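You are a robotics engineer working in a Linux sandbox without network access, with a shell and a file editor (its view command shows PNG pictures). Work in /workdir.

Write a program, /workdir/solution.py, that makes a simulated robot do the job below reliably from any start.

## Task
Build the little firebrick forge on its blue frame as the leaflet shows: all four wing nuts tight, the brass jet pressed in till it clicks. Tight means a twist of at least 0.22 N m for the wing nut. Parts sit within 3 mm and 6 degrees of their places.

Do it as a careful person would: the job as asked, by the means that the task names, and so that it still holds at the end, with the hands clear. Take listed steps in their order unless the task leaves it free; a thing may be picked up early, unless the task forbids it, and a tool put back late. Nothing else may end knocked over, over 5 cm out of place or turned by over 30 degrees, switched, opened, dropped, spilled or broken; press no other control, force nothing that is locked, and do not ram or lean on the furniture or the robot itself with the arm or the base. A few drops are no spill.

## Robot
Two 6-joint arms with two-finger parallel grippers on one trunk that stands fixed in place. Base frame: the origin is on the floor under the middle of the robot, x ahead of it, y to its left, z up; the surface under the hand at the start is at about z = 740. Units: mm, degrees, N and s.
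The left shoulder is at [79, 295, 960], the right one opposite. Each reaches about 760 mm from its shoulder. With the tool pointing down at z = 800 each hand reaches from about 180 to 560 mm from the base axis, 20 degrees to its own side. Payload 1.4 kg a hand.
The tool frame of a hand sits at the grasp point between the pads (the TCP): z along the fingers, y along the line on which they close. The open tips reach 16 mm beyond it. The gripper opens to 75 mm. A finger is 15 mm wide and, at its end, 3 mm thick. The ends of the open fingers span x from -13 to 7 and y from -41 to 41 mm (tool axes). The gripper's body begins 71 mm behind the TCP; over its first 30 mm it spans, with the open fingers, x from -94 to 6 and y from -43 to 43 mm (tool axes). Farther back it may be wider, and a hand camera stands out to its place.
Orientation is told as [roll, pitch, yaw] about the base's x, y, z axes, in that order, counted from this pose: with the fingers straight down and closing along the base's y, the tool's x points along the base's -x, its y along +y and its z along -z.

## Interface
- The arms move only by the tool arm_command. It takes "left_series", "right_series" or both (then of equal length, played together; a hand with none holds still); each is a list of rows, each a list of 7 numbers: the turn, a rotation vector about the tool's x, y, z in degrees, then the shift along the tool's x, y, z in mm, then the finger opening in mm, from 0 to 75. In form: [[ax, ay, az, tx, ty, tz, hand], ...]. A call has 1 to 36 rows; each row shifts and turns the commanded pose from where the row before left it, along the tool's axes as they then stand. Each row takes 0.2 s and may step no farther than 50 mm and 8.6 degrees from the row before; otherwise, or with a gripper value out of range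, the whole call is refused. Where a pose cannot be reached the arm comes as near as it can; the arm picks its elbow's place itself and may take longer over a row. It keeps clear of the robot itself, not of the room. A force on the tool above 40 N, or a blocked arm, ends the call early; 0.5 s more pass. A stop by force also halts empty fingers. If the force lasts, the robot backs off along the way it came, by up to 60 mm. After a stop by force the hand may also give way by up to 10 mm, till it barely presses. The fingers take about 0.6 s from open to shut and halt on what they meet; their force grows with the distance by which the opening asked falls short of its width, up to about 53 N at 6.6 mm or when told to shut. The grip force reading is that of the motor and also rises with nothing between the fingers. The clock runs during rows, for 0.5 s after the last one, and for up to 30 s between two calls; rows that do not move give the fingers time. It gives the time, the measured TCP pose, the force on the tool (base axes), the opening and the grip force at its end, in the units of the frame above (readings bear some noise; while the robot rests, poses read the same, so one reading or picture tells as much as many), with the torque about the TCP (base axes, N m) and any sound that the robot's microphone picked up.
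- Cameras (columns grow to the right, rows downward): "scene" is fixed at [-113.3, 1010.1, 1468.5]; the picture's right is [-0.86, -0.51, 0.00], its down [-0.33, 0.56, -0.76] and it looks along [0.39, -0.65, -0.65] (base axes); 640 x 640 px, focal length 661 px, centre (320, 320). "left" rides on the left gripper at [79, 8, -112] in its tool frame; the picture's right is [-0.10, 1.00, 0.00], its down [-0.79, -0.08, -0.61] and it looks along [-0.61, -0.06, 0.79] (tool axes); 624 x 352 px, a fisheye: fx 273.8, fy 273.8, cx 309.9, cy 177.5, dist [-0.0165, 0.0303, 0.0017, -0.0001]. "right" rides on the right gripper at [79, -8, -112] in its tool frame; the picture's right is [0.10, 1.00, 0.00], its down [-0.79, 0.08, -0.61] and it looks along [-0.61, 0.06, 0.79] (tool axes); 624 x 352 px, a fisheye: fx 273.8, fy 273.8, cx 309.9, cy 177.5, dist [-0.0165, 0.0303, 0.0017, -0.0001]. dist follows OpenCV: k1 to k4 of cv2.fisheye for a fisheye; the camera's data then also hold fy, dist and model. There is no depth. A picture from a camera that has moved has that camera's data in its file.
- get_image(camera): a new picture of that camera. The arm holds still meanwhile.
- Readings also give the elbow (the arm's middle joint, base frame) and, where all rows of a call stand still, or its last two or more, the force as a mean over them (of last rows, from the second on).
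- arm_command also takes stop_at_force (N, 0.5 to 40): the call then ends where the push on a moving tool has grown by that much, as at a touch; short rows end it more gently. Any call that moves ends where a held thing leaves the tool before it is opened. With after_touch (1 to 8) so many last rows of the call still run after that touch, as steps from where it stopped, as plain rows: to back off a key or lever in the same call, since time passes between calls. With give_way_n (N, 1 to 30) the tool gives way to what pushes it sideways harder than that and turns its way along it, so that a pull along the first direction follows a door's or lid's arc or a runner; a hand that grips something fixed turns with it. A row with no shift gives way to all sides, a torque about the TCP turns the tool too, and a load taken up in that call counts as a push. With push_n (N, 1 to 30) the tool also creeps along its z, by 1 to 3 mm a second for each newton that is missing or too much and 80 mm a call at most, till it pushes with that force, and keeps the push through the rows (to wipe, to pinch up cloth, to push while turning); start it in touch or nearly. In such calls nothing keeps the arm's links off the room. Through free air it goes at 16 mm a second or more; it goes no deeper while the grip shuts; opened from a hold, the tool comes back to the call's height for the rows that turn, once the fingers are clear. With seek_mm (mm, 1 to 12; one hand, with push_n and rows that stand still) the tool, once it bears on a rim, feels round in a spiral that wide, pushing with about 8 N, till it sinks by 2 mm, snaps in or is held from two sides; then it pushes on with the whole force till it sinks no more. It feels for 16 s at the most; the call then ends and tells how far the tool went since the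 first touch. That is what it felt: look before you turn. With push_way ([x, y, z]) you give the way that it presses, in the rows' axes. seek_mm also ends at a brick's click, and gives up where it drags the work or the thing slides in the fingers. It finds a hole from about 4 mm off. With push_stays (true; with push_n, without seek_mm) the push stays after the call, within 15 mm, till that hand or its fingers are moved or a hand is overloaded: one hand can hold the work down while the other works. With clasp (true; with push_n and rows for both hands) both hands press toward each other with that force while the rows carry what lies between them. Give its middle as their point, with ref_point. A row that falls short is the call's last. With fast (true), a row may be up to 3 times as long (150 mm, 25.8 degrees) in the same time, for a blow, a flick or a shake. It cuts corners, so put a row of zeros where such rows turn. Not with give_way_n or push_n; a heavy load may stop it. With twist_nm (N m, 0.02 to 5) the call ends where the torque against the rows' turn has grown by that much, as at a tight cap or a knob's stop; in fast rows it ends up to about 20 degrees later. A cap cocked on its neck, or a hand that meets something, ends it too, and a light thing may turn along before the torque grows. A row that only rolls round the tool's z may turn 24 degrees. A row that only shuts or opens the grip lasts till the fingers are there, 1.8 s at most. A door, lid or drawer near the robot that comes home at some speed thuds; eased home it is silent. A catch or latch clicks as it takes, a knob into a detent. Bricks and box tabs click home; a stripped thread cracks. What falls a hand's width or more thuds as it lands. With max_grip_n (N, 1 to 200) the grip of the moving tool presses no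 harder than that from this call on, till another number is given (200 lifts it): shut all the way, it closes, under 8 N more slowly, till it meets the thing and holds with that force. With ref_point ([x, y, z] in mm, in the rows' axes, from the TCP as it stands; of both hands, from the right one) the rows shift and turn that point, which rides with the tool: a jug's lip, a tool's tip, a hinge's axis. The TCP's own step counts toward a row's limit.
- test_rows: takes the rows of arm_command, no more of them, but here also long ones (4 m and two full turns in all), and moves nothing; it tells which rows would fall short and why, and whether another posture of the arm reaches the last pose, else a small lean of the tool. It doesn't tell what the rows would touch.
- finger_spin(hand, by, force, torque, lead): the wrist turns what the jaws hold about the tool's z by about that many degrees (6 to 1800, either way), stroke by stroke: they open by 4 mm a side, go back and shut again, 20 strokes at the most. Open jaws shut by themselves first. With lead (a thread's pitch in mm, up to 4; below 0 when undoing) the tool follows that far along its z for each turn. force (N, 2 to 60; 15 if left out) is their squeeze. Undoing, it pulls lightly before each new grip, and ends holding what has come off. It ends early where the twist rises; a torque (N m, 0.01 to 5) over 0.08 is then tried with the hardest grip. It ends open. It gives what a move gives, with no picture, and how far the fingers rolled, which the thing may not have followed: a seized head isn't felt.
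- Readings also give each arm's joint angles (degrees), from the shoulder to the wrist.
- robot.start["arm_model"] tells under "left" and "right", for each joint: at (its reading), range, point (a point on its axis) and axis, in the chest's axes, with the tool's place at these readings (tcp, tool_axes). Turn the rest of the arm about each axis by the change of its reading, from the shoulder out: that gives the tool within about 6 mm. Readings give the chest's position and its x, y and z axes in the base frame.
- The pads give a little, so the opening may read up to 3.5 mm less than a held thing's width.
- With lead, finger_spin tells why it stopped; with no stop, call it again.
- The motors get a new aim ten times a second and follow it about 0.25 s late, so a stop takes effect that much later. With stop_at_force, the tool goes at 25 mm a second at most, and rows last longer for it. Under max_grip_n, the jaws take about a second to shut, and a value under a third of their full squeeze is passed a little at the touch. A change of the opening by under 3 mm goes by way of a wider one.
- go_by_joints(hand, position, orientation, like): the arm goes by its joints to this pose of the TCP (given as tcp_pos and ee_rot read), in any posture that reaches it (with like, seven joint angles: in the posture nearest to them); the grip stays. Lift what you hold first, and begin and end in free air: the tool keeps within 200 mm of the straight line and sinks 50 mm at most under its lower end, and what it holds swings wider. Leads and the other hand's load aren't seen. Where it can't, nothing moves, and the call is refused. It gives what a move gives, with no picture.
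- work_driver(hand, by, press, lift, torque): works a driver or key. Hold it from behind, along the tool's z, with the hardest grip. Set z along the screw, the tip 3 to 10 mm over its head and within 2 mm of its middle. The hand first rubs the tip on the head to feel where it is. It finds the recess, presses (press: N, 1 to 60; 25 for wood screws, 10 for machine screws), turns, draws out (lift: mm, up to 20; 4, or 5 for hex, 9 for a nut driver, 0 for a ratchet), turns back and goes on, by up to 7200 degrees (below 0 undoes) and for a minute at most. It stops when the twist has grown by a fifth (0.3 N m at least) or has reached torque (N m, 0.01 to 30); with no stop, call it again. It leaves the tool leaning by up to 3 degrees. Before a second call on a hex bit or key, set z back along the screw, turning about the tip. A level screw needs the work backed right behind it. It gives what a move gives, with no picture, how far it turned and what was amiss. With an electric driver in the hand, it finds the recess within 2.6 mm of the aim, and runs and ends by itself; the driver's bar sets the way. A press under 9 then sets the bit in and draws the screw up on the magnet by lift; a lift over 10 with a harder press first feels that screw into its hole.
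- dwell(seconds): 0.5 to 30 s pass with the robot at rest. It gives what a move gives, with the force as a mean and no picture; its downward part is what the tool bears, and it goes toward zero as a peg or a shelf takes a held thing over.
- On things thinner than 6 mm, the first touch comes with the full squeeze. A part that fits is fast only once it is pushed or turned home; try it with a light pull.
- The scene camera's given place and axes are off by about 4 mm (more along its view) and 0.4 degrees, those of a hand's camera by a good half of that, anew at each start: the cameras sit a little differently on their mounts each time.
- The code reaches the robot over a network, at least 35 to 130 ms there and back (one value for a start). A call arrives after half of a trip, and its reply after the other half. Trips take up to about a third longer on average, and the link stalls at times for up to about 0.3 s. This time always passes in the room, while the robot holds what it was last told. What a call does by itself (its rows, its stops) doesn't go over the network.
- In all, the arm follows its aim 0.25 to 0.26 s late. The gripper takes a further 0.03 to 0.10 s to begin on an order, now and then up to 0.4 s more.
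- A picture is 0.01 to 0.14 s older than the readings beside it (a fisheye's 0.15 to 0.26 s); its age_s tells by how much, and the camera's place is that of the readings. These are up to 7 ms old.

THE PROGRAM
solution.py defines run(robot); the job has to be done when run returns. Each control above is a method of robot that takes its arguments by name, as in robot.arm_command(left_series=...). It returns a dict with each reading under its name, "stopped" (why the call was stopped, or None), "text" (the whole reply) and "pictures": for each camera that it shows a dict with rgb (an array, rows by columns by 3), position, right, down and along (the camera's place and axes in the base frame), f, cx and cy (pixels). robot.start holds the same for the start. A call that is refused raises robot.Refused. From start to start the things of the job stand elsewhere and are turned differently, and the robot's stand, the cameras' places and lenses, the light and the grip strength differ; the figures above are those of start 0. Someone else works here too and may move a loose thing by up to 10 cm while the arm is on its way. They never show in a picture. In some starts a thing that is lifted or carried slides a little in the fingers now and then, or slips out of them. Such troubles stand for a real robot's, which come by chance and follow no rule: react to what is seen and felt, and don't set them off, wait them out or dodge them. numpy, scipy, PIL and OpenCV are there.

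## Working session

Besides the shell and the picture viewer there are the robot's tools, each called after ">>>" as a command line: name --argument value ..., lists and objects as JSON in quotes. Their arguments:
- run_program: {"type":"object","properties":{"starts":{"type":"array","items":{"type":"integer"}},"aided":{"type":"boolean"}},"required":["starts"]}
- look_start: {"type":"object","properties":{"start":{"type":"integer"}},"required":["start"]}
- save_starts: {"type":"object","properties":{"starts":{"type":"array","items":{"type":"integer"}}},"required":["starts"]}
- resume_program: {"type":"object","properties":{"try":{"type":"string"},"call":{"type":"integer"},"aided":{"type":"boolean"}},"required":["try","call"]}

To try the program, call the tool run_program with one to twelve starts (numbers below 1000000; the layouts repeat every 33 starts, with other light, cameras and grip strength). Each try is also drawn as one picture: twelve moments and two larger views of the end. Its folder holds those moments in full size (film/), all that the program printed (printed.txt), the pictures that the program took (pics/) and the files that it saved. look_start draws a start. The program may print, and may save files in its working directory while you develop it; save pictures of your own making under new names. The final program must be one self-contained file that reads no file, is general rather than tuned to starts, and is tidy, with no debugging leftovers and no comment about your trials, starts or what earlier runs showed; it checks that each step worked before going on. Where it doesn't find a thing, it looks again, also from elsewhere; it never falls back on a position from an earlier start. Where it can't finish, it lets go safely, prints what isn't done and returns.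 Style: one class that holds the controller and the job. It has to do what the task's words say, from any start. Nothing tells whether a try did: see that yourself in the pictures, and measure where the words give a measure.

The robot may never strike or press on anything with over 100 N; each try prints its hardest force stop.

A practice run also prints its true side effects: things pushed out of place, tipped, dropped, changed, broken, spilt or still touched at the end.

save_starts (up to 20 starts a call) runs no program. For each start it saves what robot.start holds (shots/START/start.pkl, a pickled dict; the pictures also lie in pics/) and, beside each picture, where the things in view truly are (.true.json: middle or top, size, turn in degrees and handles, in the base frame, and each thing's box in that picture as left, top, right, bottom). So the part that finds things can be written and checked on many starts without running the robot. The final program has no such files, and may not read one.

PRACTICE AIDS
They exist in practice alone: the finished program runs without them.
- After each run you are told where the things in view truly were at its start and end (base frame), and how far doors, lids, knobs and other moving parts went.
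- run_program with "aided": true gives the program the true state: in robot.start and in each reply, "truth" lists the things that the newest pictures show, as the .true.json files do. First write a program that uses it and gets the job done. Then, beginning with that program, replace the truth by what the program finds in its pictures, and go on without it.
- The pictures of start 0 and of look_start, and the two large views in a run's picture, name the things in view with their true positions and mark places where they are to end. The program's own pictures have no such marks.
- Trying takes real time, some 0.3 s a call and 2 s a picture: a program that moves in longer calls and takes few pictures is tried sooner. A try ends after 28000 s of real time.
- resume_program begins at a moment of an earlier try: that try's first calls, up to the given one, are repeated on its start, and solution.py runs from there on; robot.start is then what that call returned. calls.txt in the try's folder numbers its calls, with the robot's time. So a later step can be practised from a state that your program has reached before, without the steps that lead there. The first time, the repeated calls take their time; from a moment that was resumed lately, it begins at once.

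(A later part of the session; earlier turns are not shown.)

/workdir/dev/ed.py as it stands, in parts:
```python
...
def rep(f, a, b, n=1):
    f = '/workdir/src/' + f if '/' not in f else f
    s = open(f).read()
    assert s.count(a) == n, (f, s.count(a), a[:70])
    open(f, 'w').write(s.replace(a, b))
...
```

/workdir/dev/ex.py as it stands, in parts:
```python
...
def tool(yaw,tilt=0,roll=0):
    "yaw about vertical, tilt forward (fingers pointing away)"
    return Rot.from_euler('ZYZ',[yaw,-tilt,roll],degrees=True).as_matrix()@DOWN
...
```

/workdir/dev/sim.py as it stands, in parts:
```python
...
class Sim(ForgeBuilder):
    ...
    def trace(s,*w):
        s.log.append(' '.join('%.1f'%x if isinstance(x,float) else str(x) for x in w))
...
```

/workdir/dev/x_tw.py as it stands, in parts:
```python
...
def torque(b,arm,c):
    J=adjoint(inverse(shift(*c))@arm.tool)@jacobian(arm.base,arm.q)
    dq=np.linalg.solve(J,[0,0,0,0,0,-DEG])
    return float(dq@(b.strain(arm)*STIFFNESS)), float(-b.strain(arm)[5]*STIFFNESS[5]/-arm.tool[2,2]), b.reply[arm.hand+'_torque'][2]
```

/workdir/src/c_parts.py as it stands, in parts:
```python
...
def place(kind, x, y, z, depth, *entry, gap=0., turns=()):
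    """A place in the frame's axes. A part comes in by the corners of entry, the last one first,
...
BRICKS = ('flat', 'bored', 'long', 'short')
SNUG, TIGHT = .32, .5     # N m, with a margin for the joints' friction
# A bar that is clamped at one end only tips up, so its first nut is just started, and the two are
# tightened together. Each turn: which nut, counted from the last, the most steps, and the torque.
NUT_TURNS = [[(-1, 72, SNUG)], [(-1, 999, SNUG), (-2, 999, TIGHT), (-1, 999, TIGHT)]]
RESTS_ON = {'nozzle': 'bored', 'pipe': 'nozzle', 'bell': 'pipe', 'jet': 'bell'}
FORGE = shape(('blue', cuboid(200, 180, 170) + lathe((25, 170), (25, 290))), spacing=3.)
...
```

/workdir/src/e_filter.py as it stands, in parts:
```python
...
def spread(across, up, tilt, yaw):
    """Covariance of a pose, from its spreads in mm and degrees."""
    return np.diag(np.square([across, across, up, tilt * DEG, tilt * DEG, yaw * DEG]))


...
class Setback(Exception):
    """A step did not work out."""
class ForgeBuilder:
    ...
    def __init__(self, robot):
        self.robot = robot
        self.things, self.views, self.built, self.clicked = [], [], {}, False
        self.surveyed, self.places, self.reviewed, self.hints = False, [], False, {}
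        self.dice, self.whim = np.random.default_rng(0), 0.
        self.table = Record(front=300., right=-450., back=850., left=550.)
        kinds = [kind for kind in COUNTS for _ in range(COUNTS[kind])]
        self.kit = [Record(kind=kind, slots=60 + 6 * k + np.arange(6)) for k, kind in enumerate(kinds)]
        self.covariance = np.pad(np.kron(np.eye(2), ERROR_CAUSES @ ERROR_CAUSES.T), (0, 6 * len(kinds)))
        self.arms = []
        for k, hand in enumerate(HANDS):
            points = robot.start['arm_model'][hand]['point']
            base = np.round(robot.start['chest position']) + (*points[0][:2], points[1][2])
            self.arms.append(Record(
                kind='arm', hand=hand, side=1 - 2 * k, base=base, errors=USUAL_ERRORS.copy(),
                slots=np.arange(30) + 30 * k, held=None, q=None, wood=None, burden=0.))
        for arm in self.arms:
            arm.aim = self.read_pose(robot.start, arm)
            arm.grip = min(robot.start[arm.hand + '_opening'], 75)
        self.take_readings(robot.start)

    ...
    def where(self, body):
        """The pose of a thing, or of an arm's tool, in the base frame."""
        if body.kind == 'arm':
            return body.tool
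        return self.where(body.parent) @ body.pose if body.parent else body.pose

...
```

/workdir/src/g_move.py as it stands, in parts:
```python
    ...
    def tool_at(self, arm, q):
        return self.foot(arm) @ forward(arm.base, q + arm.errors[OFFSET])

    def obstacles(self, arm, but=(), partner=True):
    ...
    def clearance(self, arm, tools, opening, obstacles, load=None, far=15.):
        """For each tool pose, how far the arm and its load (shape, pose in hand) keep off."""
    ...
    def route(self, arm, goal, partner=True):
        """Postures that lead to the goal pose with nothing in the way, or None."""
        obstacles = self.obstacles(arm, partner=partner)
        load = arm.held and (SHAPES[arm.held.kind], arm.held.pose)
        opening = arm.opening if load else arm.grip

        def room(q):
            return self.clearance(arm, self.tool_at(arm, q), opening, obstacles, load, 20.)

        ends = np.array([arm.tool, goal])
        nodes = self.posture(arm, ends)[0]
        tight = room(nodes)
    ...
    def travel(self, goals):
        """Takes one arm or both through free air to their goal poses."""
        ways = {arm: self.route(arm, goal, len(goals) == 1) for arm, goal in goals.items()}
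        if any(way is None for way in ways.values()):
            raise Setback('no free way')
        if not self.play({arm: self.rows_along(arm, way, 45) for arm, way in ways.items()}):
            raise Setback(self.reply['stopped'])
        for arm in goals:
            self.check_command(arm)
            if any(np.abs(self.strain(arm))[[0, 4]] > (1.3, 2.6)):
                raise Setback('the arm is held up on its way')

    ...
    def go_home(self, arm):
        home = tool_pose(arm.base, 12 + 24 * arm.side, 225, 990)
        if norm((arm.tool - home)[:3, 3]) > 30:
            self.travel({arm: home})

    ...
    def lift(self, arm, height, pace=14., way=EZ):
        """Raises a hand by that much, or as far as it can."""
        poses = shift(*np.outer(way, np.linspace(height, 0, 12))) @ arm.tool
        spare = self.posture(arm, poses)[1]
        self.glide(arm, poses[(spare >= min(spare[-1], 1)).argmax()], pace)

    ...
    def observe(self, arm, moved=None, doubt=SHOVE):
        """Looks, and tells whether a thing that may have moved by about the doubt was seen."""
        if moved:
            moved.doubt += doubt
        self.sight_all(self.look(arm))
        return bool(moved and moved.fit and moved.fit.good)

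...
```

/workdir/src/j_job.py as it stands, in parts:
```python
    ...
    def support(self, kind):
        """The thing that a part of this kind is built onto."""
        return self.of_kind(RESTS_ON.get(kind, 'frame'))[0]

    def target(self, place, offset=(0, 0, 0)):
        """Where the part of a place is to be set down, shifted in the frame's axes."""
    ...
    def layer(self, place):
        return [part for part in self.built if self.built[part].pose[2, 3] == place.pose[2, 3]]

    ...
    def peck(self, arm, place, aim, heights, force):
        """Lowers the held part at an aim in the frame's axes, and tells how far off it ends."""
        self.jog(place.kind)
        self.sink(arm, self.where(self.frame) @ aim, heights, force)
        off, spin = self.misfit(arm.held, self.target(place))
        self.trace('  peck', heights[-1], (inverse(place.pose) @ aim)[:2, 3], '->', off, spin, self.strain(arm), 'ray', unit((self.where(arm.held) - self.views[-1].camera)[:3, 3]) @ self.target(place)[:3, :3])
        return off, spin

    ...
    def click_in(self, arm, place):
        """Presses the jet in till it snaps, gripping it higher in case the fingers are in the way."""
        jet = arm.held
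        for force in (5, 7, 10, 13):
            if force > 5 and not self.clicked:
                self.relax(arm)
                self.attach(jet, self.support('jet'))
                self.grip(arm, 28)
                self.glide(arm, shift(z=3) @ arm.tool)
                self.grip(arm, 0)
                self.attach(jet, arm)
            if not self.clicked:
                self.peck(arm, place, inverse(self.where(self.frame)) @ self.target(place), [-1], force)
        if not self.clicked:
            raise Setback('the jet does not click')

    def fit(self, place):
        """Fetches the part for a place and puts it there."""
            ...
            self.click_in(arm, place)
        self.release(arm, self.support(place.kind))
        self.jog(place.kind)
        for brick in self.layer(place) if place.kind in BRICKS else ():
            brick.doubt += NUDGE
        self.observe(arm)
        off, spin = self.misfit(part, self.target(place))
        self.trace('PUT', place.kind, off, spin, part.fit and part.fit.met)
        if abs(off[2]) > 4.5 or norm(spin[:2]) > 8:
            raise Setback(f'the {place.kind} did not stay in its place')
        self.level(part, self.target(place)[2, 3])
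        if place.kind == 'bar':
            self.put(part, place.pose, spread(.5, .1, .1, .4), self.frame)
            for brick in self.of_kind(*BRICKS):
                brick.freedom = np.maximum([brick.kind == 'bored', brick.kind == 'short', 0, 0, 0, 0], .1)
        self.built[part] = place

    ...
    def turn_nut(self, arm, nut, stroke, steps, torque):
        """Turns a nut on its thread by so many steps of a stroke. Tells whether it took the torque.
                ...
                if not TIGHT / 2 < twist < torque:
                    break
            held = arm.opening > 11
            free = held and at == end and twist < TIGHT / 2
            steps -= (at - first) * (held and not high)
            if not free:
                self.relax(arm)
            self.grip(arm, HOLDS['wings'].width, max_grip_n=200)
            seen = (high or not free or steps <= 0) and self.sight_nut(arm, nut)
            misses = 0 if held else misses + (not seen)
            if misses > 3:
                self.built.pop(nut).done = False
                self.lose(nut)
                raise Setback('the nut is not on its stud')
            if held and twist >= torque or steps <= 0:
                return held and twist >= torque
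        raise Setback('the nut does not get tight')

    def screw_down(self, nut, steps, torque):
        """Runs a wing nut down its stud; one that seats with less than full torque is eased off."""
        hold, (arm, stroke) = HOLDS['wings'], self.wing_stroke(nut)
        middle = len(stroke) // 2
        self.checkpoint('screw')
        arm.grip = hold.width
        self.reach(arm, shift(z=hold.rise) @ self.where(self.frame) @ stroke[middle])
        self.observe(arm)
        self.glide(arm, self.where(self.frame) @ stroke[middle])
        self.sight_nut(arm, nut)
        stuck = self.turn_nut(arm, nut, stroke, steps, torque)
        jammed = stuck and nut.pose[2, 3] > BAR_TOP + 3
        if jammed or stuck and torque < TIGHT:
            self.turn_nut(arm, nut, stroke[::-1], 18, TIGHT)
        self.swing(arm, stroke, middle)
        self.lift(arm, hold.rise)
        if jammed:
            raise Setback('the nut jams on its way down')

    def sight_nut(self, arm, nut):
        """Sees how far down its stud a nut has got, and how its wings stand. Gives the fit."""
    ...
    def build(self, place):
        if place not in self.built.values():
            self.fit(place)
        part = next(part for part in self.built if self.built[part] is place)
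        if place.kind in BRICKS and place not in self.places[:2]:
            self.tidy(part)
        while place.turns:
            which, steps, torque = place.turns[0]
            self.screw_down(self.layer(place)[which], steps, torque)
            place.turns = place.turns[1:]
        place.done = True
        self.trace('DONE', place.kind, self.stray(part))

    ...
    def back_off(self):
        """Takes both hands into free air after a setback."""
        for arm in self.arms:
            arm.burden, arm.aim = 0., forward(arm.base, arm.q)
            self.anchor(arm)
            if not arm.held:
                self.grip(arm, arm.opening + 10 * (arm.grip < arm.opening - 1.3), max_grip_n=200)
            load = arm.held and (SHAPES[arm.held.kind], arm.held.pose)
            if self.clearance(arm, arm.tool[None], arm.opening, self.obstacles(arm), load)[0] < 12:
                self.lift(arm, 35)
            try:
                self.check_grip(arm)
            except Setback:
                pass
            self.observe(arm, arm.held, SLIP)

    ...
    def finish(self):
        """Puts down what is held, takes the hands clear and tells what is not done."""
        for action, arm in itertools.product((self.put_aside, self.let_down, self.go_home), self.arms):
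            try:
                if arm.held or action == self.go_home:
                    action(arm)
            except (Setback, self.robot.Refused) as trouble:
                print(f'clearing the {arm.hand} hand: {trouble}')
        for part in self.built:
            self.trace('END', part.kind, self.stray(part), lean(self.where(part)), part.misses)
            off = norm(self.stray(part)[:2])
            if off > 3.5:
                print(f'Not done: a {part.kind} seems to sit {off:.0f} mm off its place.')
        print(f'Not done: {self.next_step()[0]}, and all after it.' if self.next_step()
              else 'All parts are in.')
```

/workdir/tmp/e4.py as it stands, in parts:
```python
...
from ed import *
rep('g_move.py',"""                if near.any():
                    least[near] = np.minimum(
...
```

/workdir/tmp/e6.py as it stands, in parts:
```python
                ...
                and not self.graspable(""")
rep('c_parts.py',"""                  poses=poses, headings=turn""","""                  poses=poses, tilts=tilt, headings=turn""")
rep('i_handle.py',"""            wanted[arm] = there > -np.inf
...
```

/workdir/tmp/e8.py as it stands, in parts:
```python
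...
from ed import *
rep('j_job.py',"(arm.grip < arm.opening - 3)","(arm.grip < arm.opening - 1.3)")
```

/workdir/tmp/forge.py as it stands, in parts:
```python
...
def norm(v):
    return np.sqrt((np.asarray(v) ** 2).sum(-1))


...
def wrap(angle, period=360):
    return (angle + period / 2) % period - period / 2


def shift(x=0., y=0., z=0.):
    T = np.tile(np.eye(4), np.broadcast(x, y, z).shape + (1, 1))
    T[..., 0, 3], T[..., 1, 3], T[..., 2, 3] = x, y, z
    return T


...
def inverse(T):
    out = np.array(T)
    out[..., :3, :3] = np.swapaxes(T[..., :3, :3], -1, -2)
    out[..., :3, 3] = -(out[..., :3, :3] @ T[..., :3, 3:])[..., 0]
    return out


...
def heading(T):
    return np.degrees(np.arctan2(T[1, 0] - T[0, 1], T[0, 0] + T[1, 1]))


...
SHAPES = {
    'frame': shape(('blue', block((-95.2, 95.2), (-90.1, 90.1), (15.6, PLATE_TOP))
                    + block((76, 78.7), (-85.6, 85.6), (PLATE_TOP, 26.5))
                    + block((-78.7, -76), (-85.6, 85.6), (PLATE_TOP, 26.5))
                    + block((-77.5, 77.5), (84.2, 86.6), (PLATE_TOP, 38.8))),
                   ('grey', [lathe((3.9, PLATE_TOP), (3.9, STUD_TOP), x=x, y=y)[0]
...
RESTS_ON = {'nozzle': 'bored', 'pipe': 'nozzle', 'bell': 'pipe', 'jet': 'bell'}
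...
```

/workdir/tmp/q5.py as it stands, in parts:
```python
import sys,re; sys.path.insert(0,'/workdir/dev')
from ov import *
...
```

```bash
cd /workdir && cat > tmp/e1.py <<'E'
import sys; sys.path.insert(0,'/workdir/dev')
from ed import *
rep('c_parts.py','''# A bar that is clamped at one end only tips up, so its first nut is just started, and the two are
# tightened together. Each turn: which nut, counted from the last, the most steps, and the torque.
NUT_TURNS = [[(-1, 72, SNUG)], [(-1, 999, SNUG), (-2, 999, TIGHT), (-1, 999, TIGHT)]]''',
'''# A bar that is clamped at one end only tips up, so its first nut is just started, and the two are
# tightened by turns till they give no more. Each turn: which nut, counted from the last, the most
# steps, and the torque.
NUT_TURNS = [[(-1, 72, SNUG)], [(-1, 999, SNUG), *3 * [(-2, 999, TIGHT), (-1, 999, TIGHT)]]]''')
rep('e_filter.py','''        self.things, self.views, self.built, self.clicked = [], [], {}, False
''','''        self.things, self.views, self.built, self.tightened, self.clicked = [], [], {}, [], False
''')
rep('j_job.py','''            self.screw_down(self.layer(place)[which], steps, torque)
            place.turns = place.turns[1:]
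''','''            nut = self.layer(place)[which]
            give = self.screw_down(nut, steps, torque)
            self.trace('GAVE', which, give, nut in self.tightened)
            place.turns = [] if nut in self.tightened and abs(give) < 20 else place.turns[1:]
            self.tightened += [nut] * (torque == TIGHT)
''')
rep('j_job.py','''        """Runs a wing nut down its stud; one that seats with less than full torque is eased off."""
''','''        """Runs a wing nut down its stud, and tells by what angle its wings have come round.

        A nut that is to seat with less than the full torque is eased off again.
        """
''')
rep('j_job.py','''        self.sight_nut(arm, nut)
        stuck = self.turn_nut(arm, nut, stroke, steps, torque)
''','''        self.sight_nut(arm, nut)
        before = heading(nut.pose)
        stuck = self.turn_nut(arm, nut, stroke, steps, torque)
''')
rep('j_job.py','''            raise Setback('the nut jams on its way down')
''','''            raise Setback('the nut jams on its way down')
        return wrap(before - heading(nut.pose), 180)
''')
rep('j_job.py','''        jet = arm.held
        for force in (5, 7, 10, 13):
            if force > 5 and not self.clicked:
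''','''        jet = arm.held
        for force in (5, 7, 10, 13):
            if force == 7 and not self.clicked:
''')
rep('j_job.py','''            if not self.clicked:
                self.peck(arm, place, inverse(self.where(self.frame)) @ self.target(place), [-1], force)
        if not self.clicked:
            raise Setback('the jet does not click')
''','''            aim = inverse(self.where(self.frame)) @ self.target(place)
            if not self.clicked:
                self.peck(arm, place, aim, [-1], force)
            if force > 7 and not self.clicked:
                self.clicked = self.holds_fast(arm)
                self.peck(arm, place, aim, [4, -1], 3)
        if not self.clicked:
            raise Setback('the jet does not click')

    def holds_fast(self, arm):
        """Pulls lightly at the jet, and tells whether the bell comes along."""
        bell, height = self.support('jet'), arm.tool[2, 3]
        seated = bell.pose
        self.lift(arm, 9, 6.)
        rise = arm.tool[2, 3] - height
        bell.pose = seated @ shift(z=rise / 2)
        self.observe(arm, bell, spread(1.5, 4, 2, 1))
        came = (bell.pose - seated)[2, 3]
        self.trace('PULL', rise, came, bell.fit and bell.fit.met)
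        bell.pose = seated
        return came > .4 * rise
''')
rep('j_job.py','''        if abs(off[2]) > 4.5 or norm(spin[:2]) > 8:
            raise''','''        if not self.clicked and (abs(off[2]) > 4.5 or norm(spin[:2]) > 8):
            raise''')
rep('j_job.py','''            if self.clearance(arm, arm.tool[None], arm.opening, self.obstacles(arm), load)[0] < 12:
''','''            if self.clearance(arm, arm.tool[None], arm.opening, self.obstacles(arm), load, 40.)[0] < 35:
''')
rep('j_job.py','''            if off > 3.5:
''','''            if off > 3.5 and part.kind in BRICKS and part.fit and part.fit.count > 100:
''')
rep('g_move.py','''            raise Setback(self.reply['stopped'])
''','''            raise Setback('the arm was stopped on its way')
''')
E
python tmp/e1.py; cat dev/ed.py; cat dev/sims.sh; sed -n 1,200p dev/sim.py
```

```text
# tiny editing helper
def rep(f, a, b, n=1):
    f = '/workdir/src/' + f if '/' not in f else f
    s = open(f).read()
    assert s.count(a) == n, (f, s.count(a), a[:70])
    open(f, 'w').write(s.replace(a, b))
def between(f, a, z, b):
    f = '/workdir/src/' + f if '/' not in f else f
    s = open(f).read()
    assert s.count(a) == 1, (f, s.count(a), a[:70])
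    i = s.index(a); j = s.index(z, i + 1) if z else len(s)
    open(f, 'w').write(s[:i] + b + s[j:])
cd /workdir; (timeout 560 python dev/sim.py "list($1)[::2]" $2 > tmp/o1.txt 2>&1 & timeout 560 python dev/sim.py "list($1)[1::2]" $2 > tmp/o2.txt 2>&1; wait); cat tmp/o1.txt tmp/o2.txt | sort -n | tr -d "'" | cut -c1-230
# kinematic dry run of the planning: sim.py 'range(33)' [seed]
import sys; sys.path.insert(0,'/workdir/dev')
from lib import *
import json,traceback,collections
def layout(s):
    L=[]
    for f in glob.glob(f'/workdir/shots/{s}/**/*.true.json',recursive=True):
        d=json.load(open(f)); d=d if isinstance(d,list) else d['things']
        for t in d:
            k=KIND.get(t['name'],'jet' if 'jet' in t['name'] else None)
            if k is None: continue
            T=truepose(t) if k!='jet' else shift(*t['centre'][:2],740)
            if not any(k==a and norm(T[:2,3]-B[:2,3])<5 for a,B in L): L.append((k,T))
    return L
FORMS = [PALM, CAMERA_ARM, *FINGERS.values(), *ARM_LINKS]
class Pk(pickle.Pickler):
    def persistent_id(s, o):
        if o is Record: return 'R'
        for k, f in enumerate(FORMS):
            if o is f: return k
class Un(pickle.Unpickler):
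    def persistent_load(s, k): return Record if k == 'R' else FORMS[k]
class Sim(ForgeBuilder):
    def __init__(s,n,seed=0):
        st=pickle.load(open(f'/workdir/shots/{n}/start.pkl','rb')); ForgeBuilder.__init__(s,Record(start=st,Refused=KeyboardInterrupt))
        s.log=[]; s.nrows=0
        f=sorted(glob.glob(f'/workdir/runs/04[345]_start{n+66}/ck_2*.pkl'))[-1]
        s.__dict__.update(Un(open(f,'rb')).load())
        s.kit=list(s.things)
        for t in s.things: t.freedom=np.ones(6)
        rng=np.random.default_rng(n+100*seed)
        if seed:
            for a in s.arms: a.errors=USUAL_ERRORS+ERROR_CAUSES@rng.normal(size=30); s.refresh(a)
    def trace(s,*w):
        s.log.append(' '.join('%.1f'%x if isinstance(x,float) else str(x) for x in w))
    def play(s,orders,**k):
        for a,rows in orders.items():
            if rows[-1] is a.q: rows=[a.q+a.lag]
            a.aim=forward(a.base,rows[-1]); q=np.array(rows[-1]); a.q=q+s.load_torques(a,q)/STIFFNESS; a.lag=q-a.q
            a.opening=max(a.grip,a.held.hold.width if a.held else 0); s.refresh(a)
        s.nrows+=max(len(r) for r in orders.values())+3
        return True
    def goto(s,a,T):
        q=s.order(a,s.posture(a,T)[0]); s.play({a:[q]})
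    def settle(s,a,goal,*x,**k): s.goto(a,goal); return 0
    def anchor(s,a): pass
    def sight_nut(s,a,nut): nut.pose=shift(*nut.pose[:2,3],151)
    def turn_nut(s,*a): pass
    def click_in(s,a,p): pass
    def shove(s,a,row,half,axis,sign,goal): [setattr(r,'pose',s.built[r].pose.copy()) for r in row]; s.goto(a,goal)
    def observe(s,*a,**k): return True
    def check_grip(s,a): a.opening=a.held.hold.width
    def square_up(s,t,o): ForgeBuilder.square_up(s,t,t.hold.width)
    def sink(s,a,target,h,f): s.straight_rows(a,s.tool_for(a,target,h[-1])); s.goto(a,s.tool_for(a,target,0))
    def relax(s,a): pass
    def lose(s,t):
        P=s.where(t); c=apply(P,SHAPES[t.kind].centre); H=[HOLDS[t.kind],*FALLEN.get(t.kind,())]
        Ps=P@HOLDS[t.kind].headings if SHAPES[t.kind].period else P@turn('z',np.arange(360))
        h,P=max(((h,Q) for h in H for Q in Ps),key=lambda x:x[0].stance[2,:3]@x[1][2,:3])
        t.pose=shift(*c[:2],740)@turn('z',heading(P@inverse(h.stance)))@h.stance
    def search(s,*a): pass
    def level(s,*a): pass
    def seat(s,a,p): s.goto(a,s.tool_for(a,s.target(p))); a.held.pose=inverse(a.tool)@s.aligned(a.held,s.target(p))
    def carry(s,*a):
        ForgeBuilder.carry(s,*a)
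    def move_frame(s,site):
        p=s.play
        def play(o,**k):
            r=p(o,**k)
            for a in o: a.opening=max(a.opening,7)
            return r
        s.play=play
        try: ForgeBuilder.move_frame(s,site)
        finally: del s.play
if __name__=='__main__':
  for n in eval(sys.argv[1]):
    t0=time.time(); b=Sim(n,int(sys.argv[2]) if len(sys.argv)>2 else 0); msg='ok'
    try:
        b.prepare_site(); b.views=[Record(lens=make_lens(b.robot.start['pictures']['left']))]
        for p in b.places:
            b.build(p)
            if p.kind=='long':
                w=list(b.built)[-1]
                for d in (3,-3):
                    w.pose=shift(0,d)@w.pose
                    if not b.push(w,1): msg+=' nowallpush%d'%d; w.pose=p.pose.copy()
        b.review()
        bored=b.support('nozzle')
        for d in (3,-3):
            bored.pose=shift(d)@bored.pose
            if not b.push(bored,0): msg+=' nopush'
        for a in b.arms: b.go_home(a)
    except Setback as e: msg=f'{e} @{[f.name for f in traceback.extract_tb(e.__traceback__)][1:]} '+[l for l in b.log if l[0]!=' '][-1][:70]
    if 'ok' not in msg[:2]: Pk(open(f'/workdir/tmp/fail_{n}.pkl','wb')).dump({k:v for k,v in b.__dict__.items() if k not in ('robot','views')})
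    print(n,b.frame.pose[:2,3].round(),round(heading(b.frame.pose)),len(b.built),msg,'parks',[l.split()[1] for l in b.log if l.startswith(('PARK','RAKE'))],'turn',[l.split()[3]+'/'+l.split()[5] for l in b.log if l.startswith('TURN')],'push',[l.split()[7] if 'inf' not in l else 'X' for l in b.log if l.startswith('PUSH')],'%.0fs'%(time.time()-t0),flush=True)
    if os.environ.get('V'): print('\n'.join(l for l in b.log if l[0]!=' '))
```

```bash
cd /workdir && cat > tmp/e2.py <<'E'
import sys; sys.path.insert(0,'/workdir/dev')
from ed import *
rep('g_move.py','''        """Postures that lead to the goal pose with nothing in the way, or None."""
        obstacles = self.obstacles(arm, partner=partner)
''','''        """Postures that lead to the goal pose, clear of all and wide of the burner; or None."""
        obstacles = self.obstacles(arm, partner=partner)
        burner = [(SHAPES[t.kind], self.where(t)) for t in self.built if t.kind in RESTS_ON]
''')
rep('g_move.py','''            return self.clearance(arm, self.tool_at(arm, q), opening, obstacles, load, 20.)
''','''            tools = self.tool_at(arm, q)
            return np.minimum(self.clearance(arm, tools, opening, obstacles, load, 20.),
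                              self.clearance(arm, tools, opening, burner, load, 40.) / 2)
''')
rep('/workdir/dev/sim.py','''        s.kit=list(s.things)
''','''        s.kit=list(s.things); s.tightened=[]
''')
E
python tmp/e2.py; cat > tmp/q6.py <<'E'
import sys; sys.path.insert(0,'/workdir/dev')
from sim import *
for n in (0,5,9):
    b=Sim(n)
    for a in b.arms:
        b.go_home(a)
    for a in b.arms:
        O=b.obstacles(a)
        print(b.clearance(a,a.tool[None],75,O,None,40.),b.clearance(a,a.tool[None],75,O[1:],None,40.))
E
python tmp/q6.py; sh dev/sims.sh 'range(0,18)'
```

```text
[40.] [40.]
[40.] [40.]
[40.] [40.]
[40.] [40.]
[40.] [40.]
[40.] [40.]
0 [429.  38.] -90 19 ok parks [long, long, jet, nut, short, nut, jet] turn [19/30, 23/22, 19/30, 23/22, 19/30, 25/14, 25/14, 25/14, 25/14, 25/14] push [28, 46, 19, 28, 1, 10, 10, 10, 10] 50s
1 [428. -13.] -90 19 ok parks [short, flat, bar, flat] turn [21/22, 21/22, 21/22, 21/22, 21/22, 25/14, 25/14, 25/14, 25/14, 25/14] push [28, 28, 1, 46, 19, 10, 10, 10, 10] 50s
2 [438.  38.] -90 19 ok parks [long, long, nut, nut] turn [19/30, 21/22, 19/30, 21/22, 19/30, 25/14, 25/14, 25/14, 25/14, 25/14] push [28, 46, 1, 28, 1, 10, 10, 10, 10] 52s
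3 [419.  58.] -90 19 ok parks [long, long, bar] turn [19/22, 25/14, 19/22, 25/14, 19/22, 25/14, 25/14, 25/14, 25/14, 25/14] push [28, 28, 10, 10, 1, 10, 10, 10, 10] 54s
4 [413.   7.] 0 19 ok parks [long, nut, bar, bar] turn [19/30, 25/14, 19/30, 25/14, 19/30, 19/30, 25/14, 19/30, 25/14, 19/30] push [28, 19, 19, 1, 1, 10, 10, 37, 10] 49s
5 [406.  27.] 90 19 ok parks [long, short, bell, bar, bar, bar, nut, jet] turn [25/14, 25/14, 25/14, 25/14, 25/14, 25/14, 21/22, 25/14, 21/22, 25/14] push [28, 1, 19, 1, 28, 10, 10, 10, 10] 63s
6 [408.  -3.] -90 19 ok parks [bar, bar] turn [23/22, 25/14, 23/22, 25/14, 23/22, 25/14, 25/14, 25/14, 25/14, 25/14] push [28, 28, 1, 37, 19, 10, 10, 10, 10] 52s
7 [438.  28.] -90 19 ok parks [nut, bar, long, nut, nut, nut] turn [17/22, 21/22, 17/22, 21/22, 17/22, 25/14, 25/14, 25/14, 25/14, 25/14] push [28, 46, 1, 37, 1, 10, 10, 10, 10] 54s
8 [408.  28.] -90 19 ok parks [short, nut, bar, bar, long] turn [21/22, 25/14, 21/22, 25/14, 21/22, 25/14, 25/14, 25/14, 25/14, 25/14] push [28, 37, 10, 46, 19, 10, 10, 10, 10] 54s
9 [427.  -3.] -91 19 ok parks [long, bar, nut] turn [23/22, 21/22, 23/22, 21/22, 23/22, 25/14, 25/14, 25/14, 25/14, 25/14] push [28, 28, 1, 46, 19, 10, 10, 10, 10] 47s
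10 [409.  58.] -90 19 ok parks [nozzle, nut, nut, bar, bar, long, long] turn [19/30, 25/14, 19/30, 25/14, 19/30, 25/14, 25/14, 25/14, 25/14, 25/14] push [28, 28, 10, 10, 1, 10, 10, 10, 10] 48s
11 [389.   6.] -180 19 ok parks [flat, nut, bar, bar, long, bored, nut] turn [25/14, 21/22, 25/14, 21/22, 25/14, 25/14, 21/22, 25/14, 21/22, 25/14] push [28, 1, 1, 19, 19, 10, 10, 10, 28] 45s
12 [428.   8.] -90 19 ok parks [long, bar, long, nut] turn [21/22, 21/30, 21/22, 21/30, 21/22, 25/14, 25/14, 25/14, 25/14, 25/14] push [28, 28, 1, 46, 19, 10, 10, 10, 10] 44s
13 [417.  27.] -90 19 ok parks [bar, bar, long] turn [21/22, 25/14, 21/22, 25/14, 21/22, 25/14, 25/14, 25/14, 25/14, 25/14] push [28, 28, 1, 46, 19, 10, 10, 10, 10] 45s
14 [425.  19.] -90 19 ok parks [long, long, nut, nut, short, nut] turn [21/22, 21/22, 21/22, 21/22, 21/22, 25/14, 25/14, 25/14, 25/14, 25/14] push [28, 46, 10, 28, 1, 10, 10, 10, 10] 48s
15 [417.  27.] -90 19 ok parks [long, nut, nut, bar, bar, nut] turn [21/22, 23/14, 21/22, 23/14, 21/22, 25/14, 25/14, 25/14, 25/14, 25/14] push [28, 28, 1, 46, 19, 10, 10, 10, 10] 46s
16 [383.  37.] -180 19 ok parks [long, long, short, nozzle, nut, bar, bar, nut] turn [25/14, 19/22, 25/14, 19/22, 25/14, 25/14, 23/14, 25/14, 23/14, 25/14] push [28, 1, 1, 19, 19, 10, 10, 10, 19] 57s
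17 [393.  17.] -180 19 ok parks [long, jet, bar, bar, nut] turn [25/14, 19/22, 25/14, 19/22, 25/14, 25/14, 21/22, 25/14, 21/22, 25/14] push [28, 1, 1, 19, 19, 10, 10, 10, 28] 49s
```

```bash
cd /workdir && sh dev/sims.sh 'range(18,33)'
```

```text
18 [428. -13.] -90 19 ok parks [flat, nut, bar, long] turn [21/22, 21/22, 21/22, 21/22, 21/22, 25/14, 25/14, 25/14, 25/14, 25/14] push [28, 28, 1, 46, 19, 10, 10, 10, 10] 40s
19 [422.  38.] 90 19 ok parks [nut, bar, bar, bar, bar, bar] turn [25/14, 25/14, 25/14, 25/14, 25/14, 23/22, 19/22, 23/22, 19/22, 23/22] push [37, 19, 46, 1, 37, 10, 10, 10, 10] 48s
20 [383. -23.] 172 19 ok parks [bar, bar] turn [25/14, 25/14, 25/14, 25/14, 25/14, 25/14, 19/30, 25/14, 19/30, 25/14] push [28, 1, 1, 19, 19, 19, 28, 10, 19] 47s
21 [429.  58.] -90 19 ok parks [long, short, nut, bar, bar] turn [17/30, 25/14, 17/30, 25/14, 17/30, 25/14, 25/14, 25/14, 25/14, 25/14] push [28, 37, 10, 28, 1, 10, 10, 10, 10] 50s
22 [384.  37.] 0 19 ok parks [long, short, nut, bar, bar, nut, nut] turn [23/14, 25/14, 23/14, 25/14, 23/14, 19/22, 25/14, 19/22, 25/14, 19/22] push [28, 19, 28, 1, 1, 10, 10, 19, 10] 60s
23 [408. -13.] 90 19 ok parks [bar, bar, nut] turn [25/14, 25/14, 25/14, 25/14, 25/14, 23/22, 25/14, 23/22, 25/14, 23/22] push [28, 19, 37, 1, 10, 10, 10, 10, 10] 40s
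24 [438.   7.] -90 19 ok parks [bar, bar, short] turn [19/30, 19/30, 19/30, 19/30, 19/30, 25/14, 25/14, 25/14, 25/14, 25/14] push [28, 46, 1, 37, 1, 19, 10, 10, 10] 40s
25 [408.  38.] -90 19 ok parks [long, long, nut, bar, bar, nut, nut] turn [21/22, 25/14, 21/22, 25/14, 21/22, 25/14, 25/14, 25/14, 25/14, 25/14] push [28, 28, 1, 10, 1, 10, 10, 10, 10] 53s
26 [416.  19.] -90 19 ok parks [long, nozzle, nut, nut, short] turn [21/22, 23/14, 21/22, 23/14, 21/22, 25/14, 25/14, 25/14, 25/14, 25/14] push [28, 28, 1, 46, 19, 10, 10, 10, 10] 54s
27 [418.  17.] -90 19 ok parks [long, long, nut, bar] turn [21/22, 23/22, 21/22, 23/22, 21/22, 25/14, 25/14, 25/14, 25/14, 25/14] push [28, 28, 1, 46, 19, 10, 10, 10, 10] 48s
28 [404. -11.] -90 19 ok parks [flat, nut, bar, bar, jet] turn [25/14, 25/14, 25/14, 25/14, 25/14, 25/14, 25/14, 25/14, 25/14, 25/14] push [28, 19, 1, 37, 19, 10, 10, 10, 10] 60s
29 [407. -13.] -91 19 ok parks [bar, bar, short] turn [25/14, 23/22, 25/14, 23/22, 25/14, 25/14, 25/14, 25/14, 25/14, 25/14] push [28, 10, 1, 37, 19, 10, 10, 10, 10] 54s
30 [389.  68.] -90 19 ok parks [nut, nut, bar, nut] turn [19/22, 25/14, 19/22, 25/14, 19/22, 25/14, 25/14, 25/14, 25/14, 25/14] push [28, 19, 19, 1, 1, 10, 10, 10, 10] 58s
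31 [406.  58.] -90 19 ok parks [long, short, nut, nut, nut, bar, bar, bar, nozzle, bored, nut] turn [19/22, 25/14, 19/22, 25/14, 19/22, 25/14, 25/14, 25/14, 25/14, 25/14] push [28, 37, 10, 10, 1, 10, 10, 10, 10] 57s
32 [419.  38.] -90 19 ok parks [nut, bar, bar, long, flat] turn [19/22, 25/14, 19/22, 25/14, 19/22, 25/14, 25/14, 25/14, 25/14, 25/14] push [28, 37, 1, 28, 1, 10, 10, 10, 10] 44s
```

```bash
cd /workdir && cp -r src src_bak_052 && ls dev && cat dev/mk.py && cat dev/x_full.py
```

```text
__pycache__
dr.py
ed.py
end.py
ex.py
ex2.py
fake.py
ff.py
final.py
free.py
gr.py
harness.py
hist.py
kin.py
lg.sh
lib.py
map.py
mk.py
nuts.py
ov.py
pfit.py
pk.py
plot.py
refit.py
shapefit.py
sim.py
sim2.py
sims.sh
survey_rec.py
tr.py
tr2.py
trk.py
view.py
vis0.py
w.sh
x_a.py
x_b.py
x_drop.py
x_fine.py
x_fric.py
x_full.py
x_lim.py
x_ramp.py
x_tw.py
# usage: mk.py script.py  -> solution.py = src + harness + script
import sys,glob
s=''.join(open(f).read() for f in sorted(glob.glob('/workdir/src/*.py')))+open('/workdir/dev/harness.py').read()+open(sys.argv[1]).read()
compile(s,'solution.py','exec'); open('/workdir/solution.py','w').write(s)
LIMIT, SETBACKS, WATCH = 6000, 14, False
def run(robot):
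    b=begin(robot); b.robot.limit=time.time()+LIMIT
    back=b.back_off; n=[0]
    def back_off():
        n[0]+=1
        if n[0]>SETBACKS: raise SystemError('setbacks')
        back()
    Dev.back_off=lambda s: back_off()
    if WATCH:
        def screw_down(s,nut,final):
            ForgeBuilder.screw_down(s,nut,final)
            s.robot.get_image(camera='scene')
            for _ in range(4): s.robot.dwell(seconds=4)
        Dev.screw_down=screw_down
    try:
        b.work(); b.checkpoint('end'); b.finish()
    except Exception as e:
        traceback.print_exc(file=b.robot.log); b.robot.log.flush(); print('CRASH',repr(e))
    b.robot.limit+=999; b.robot.get_image(camera='scene')
```

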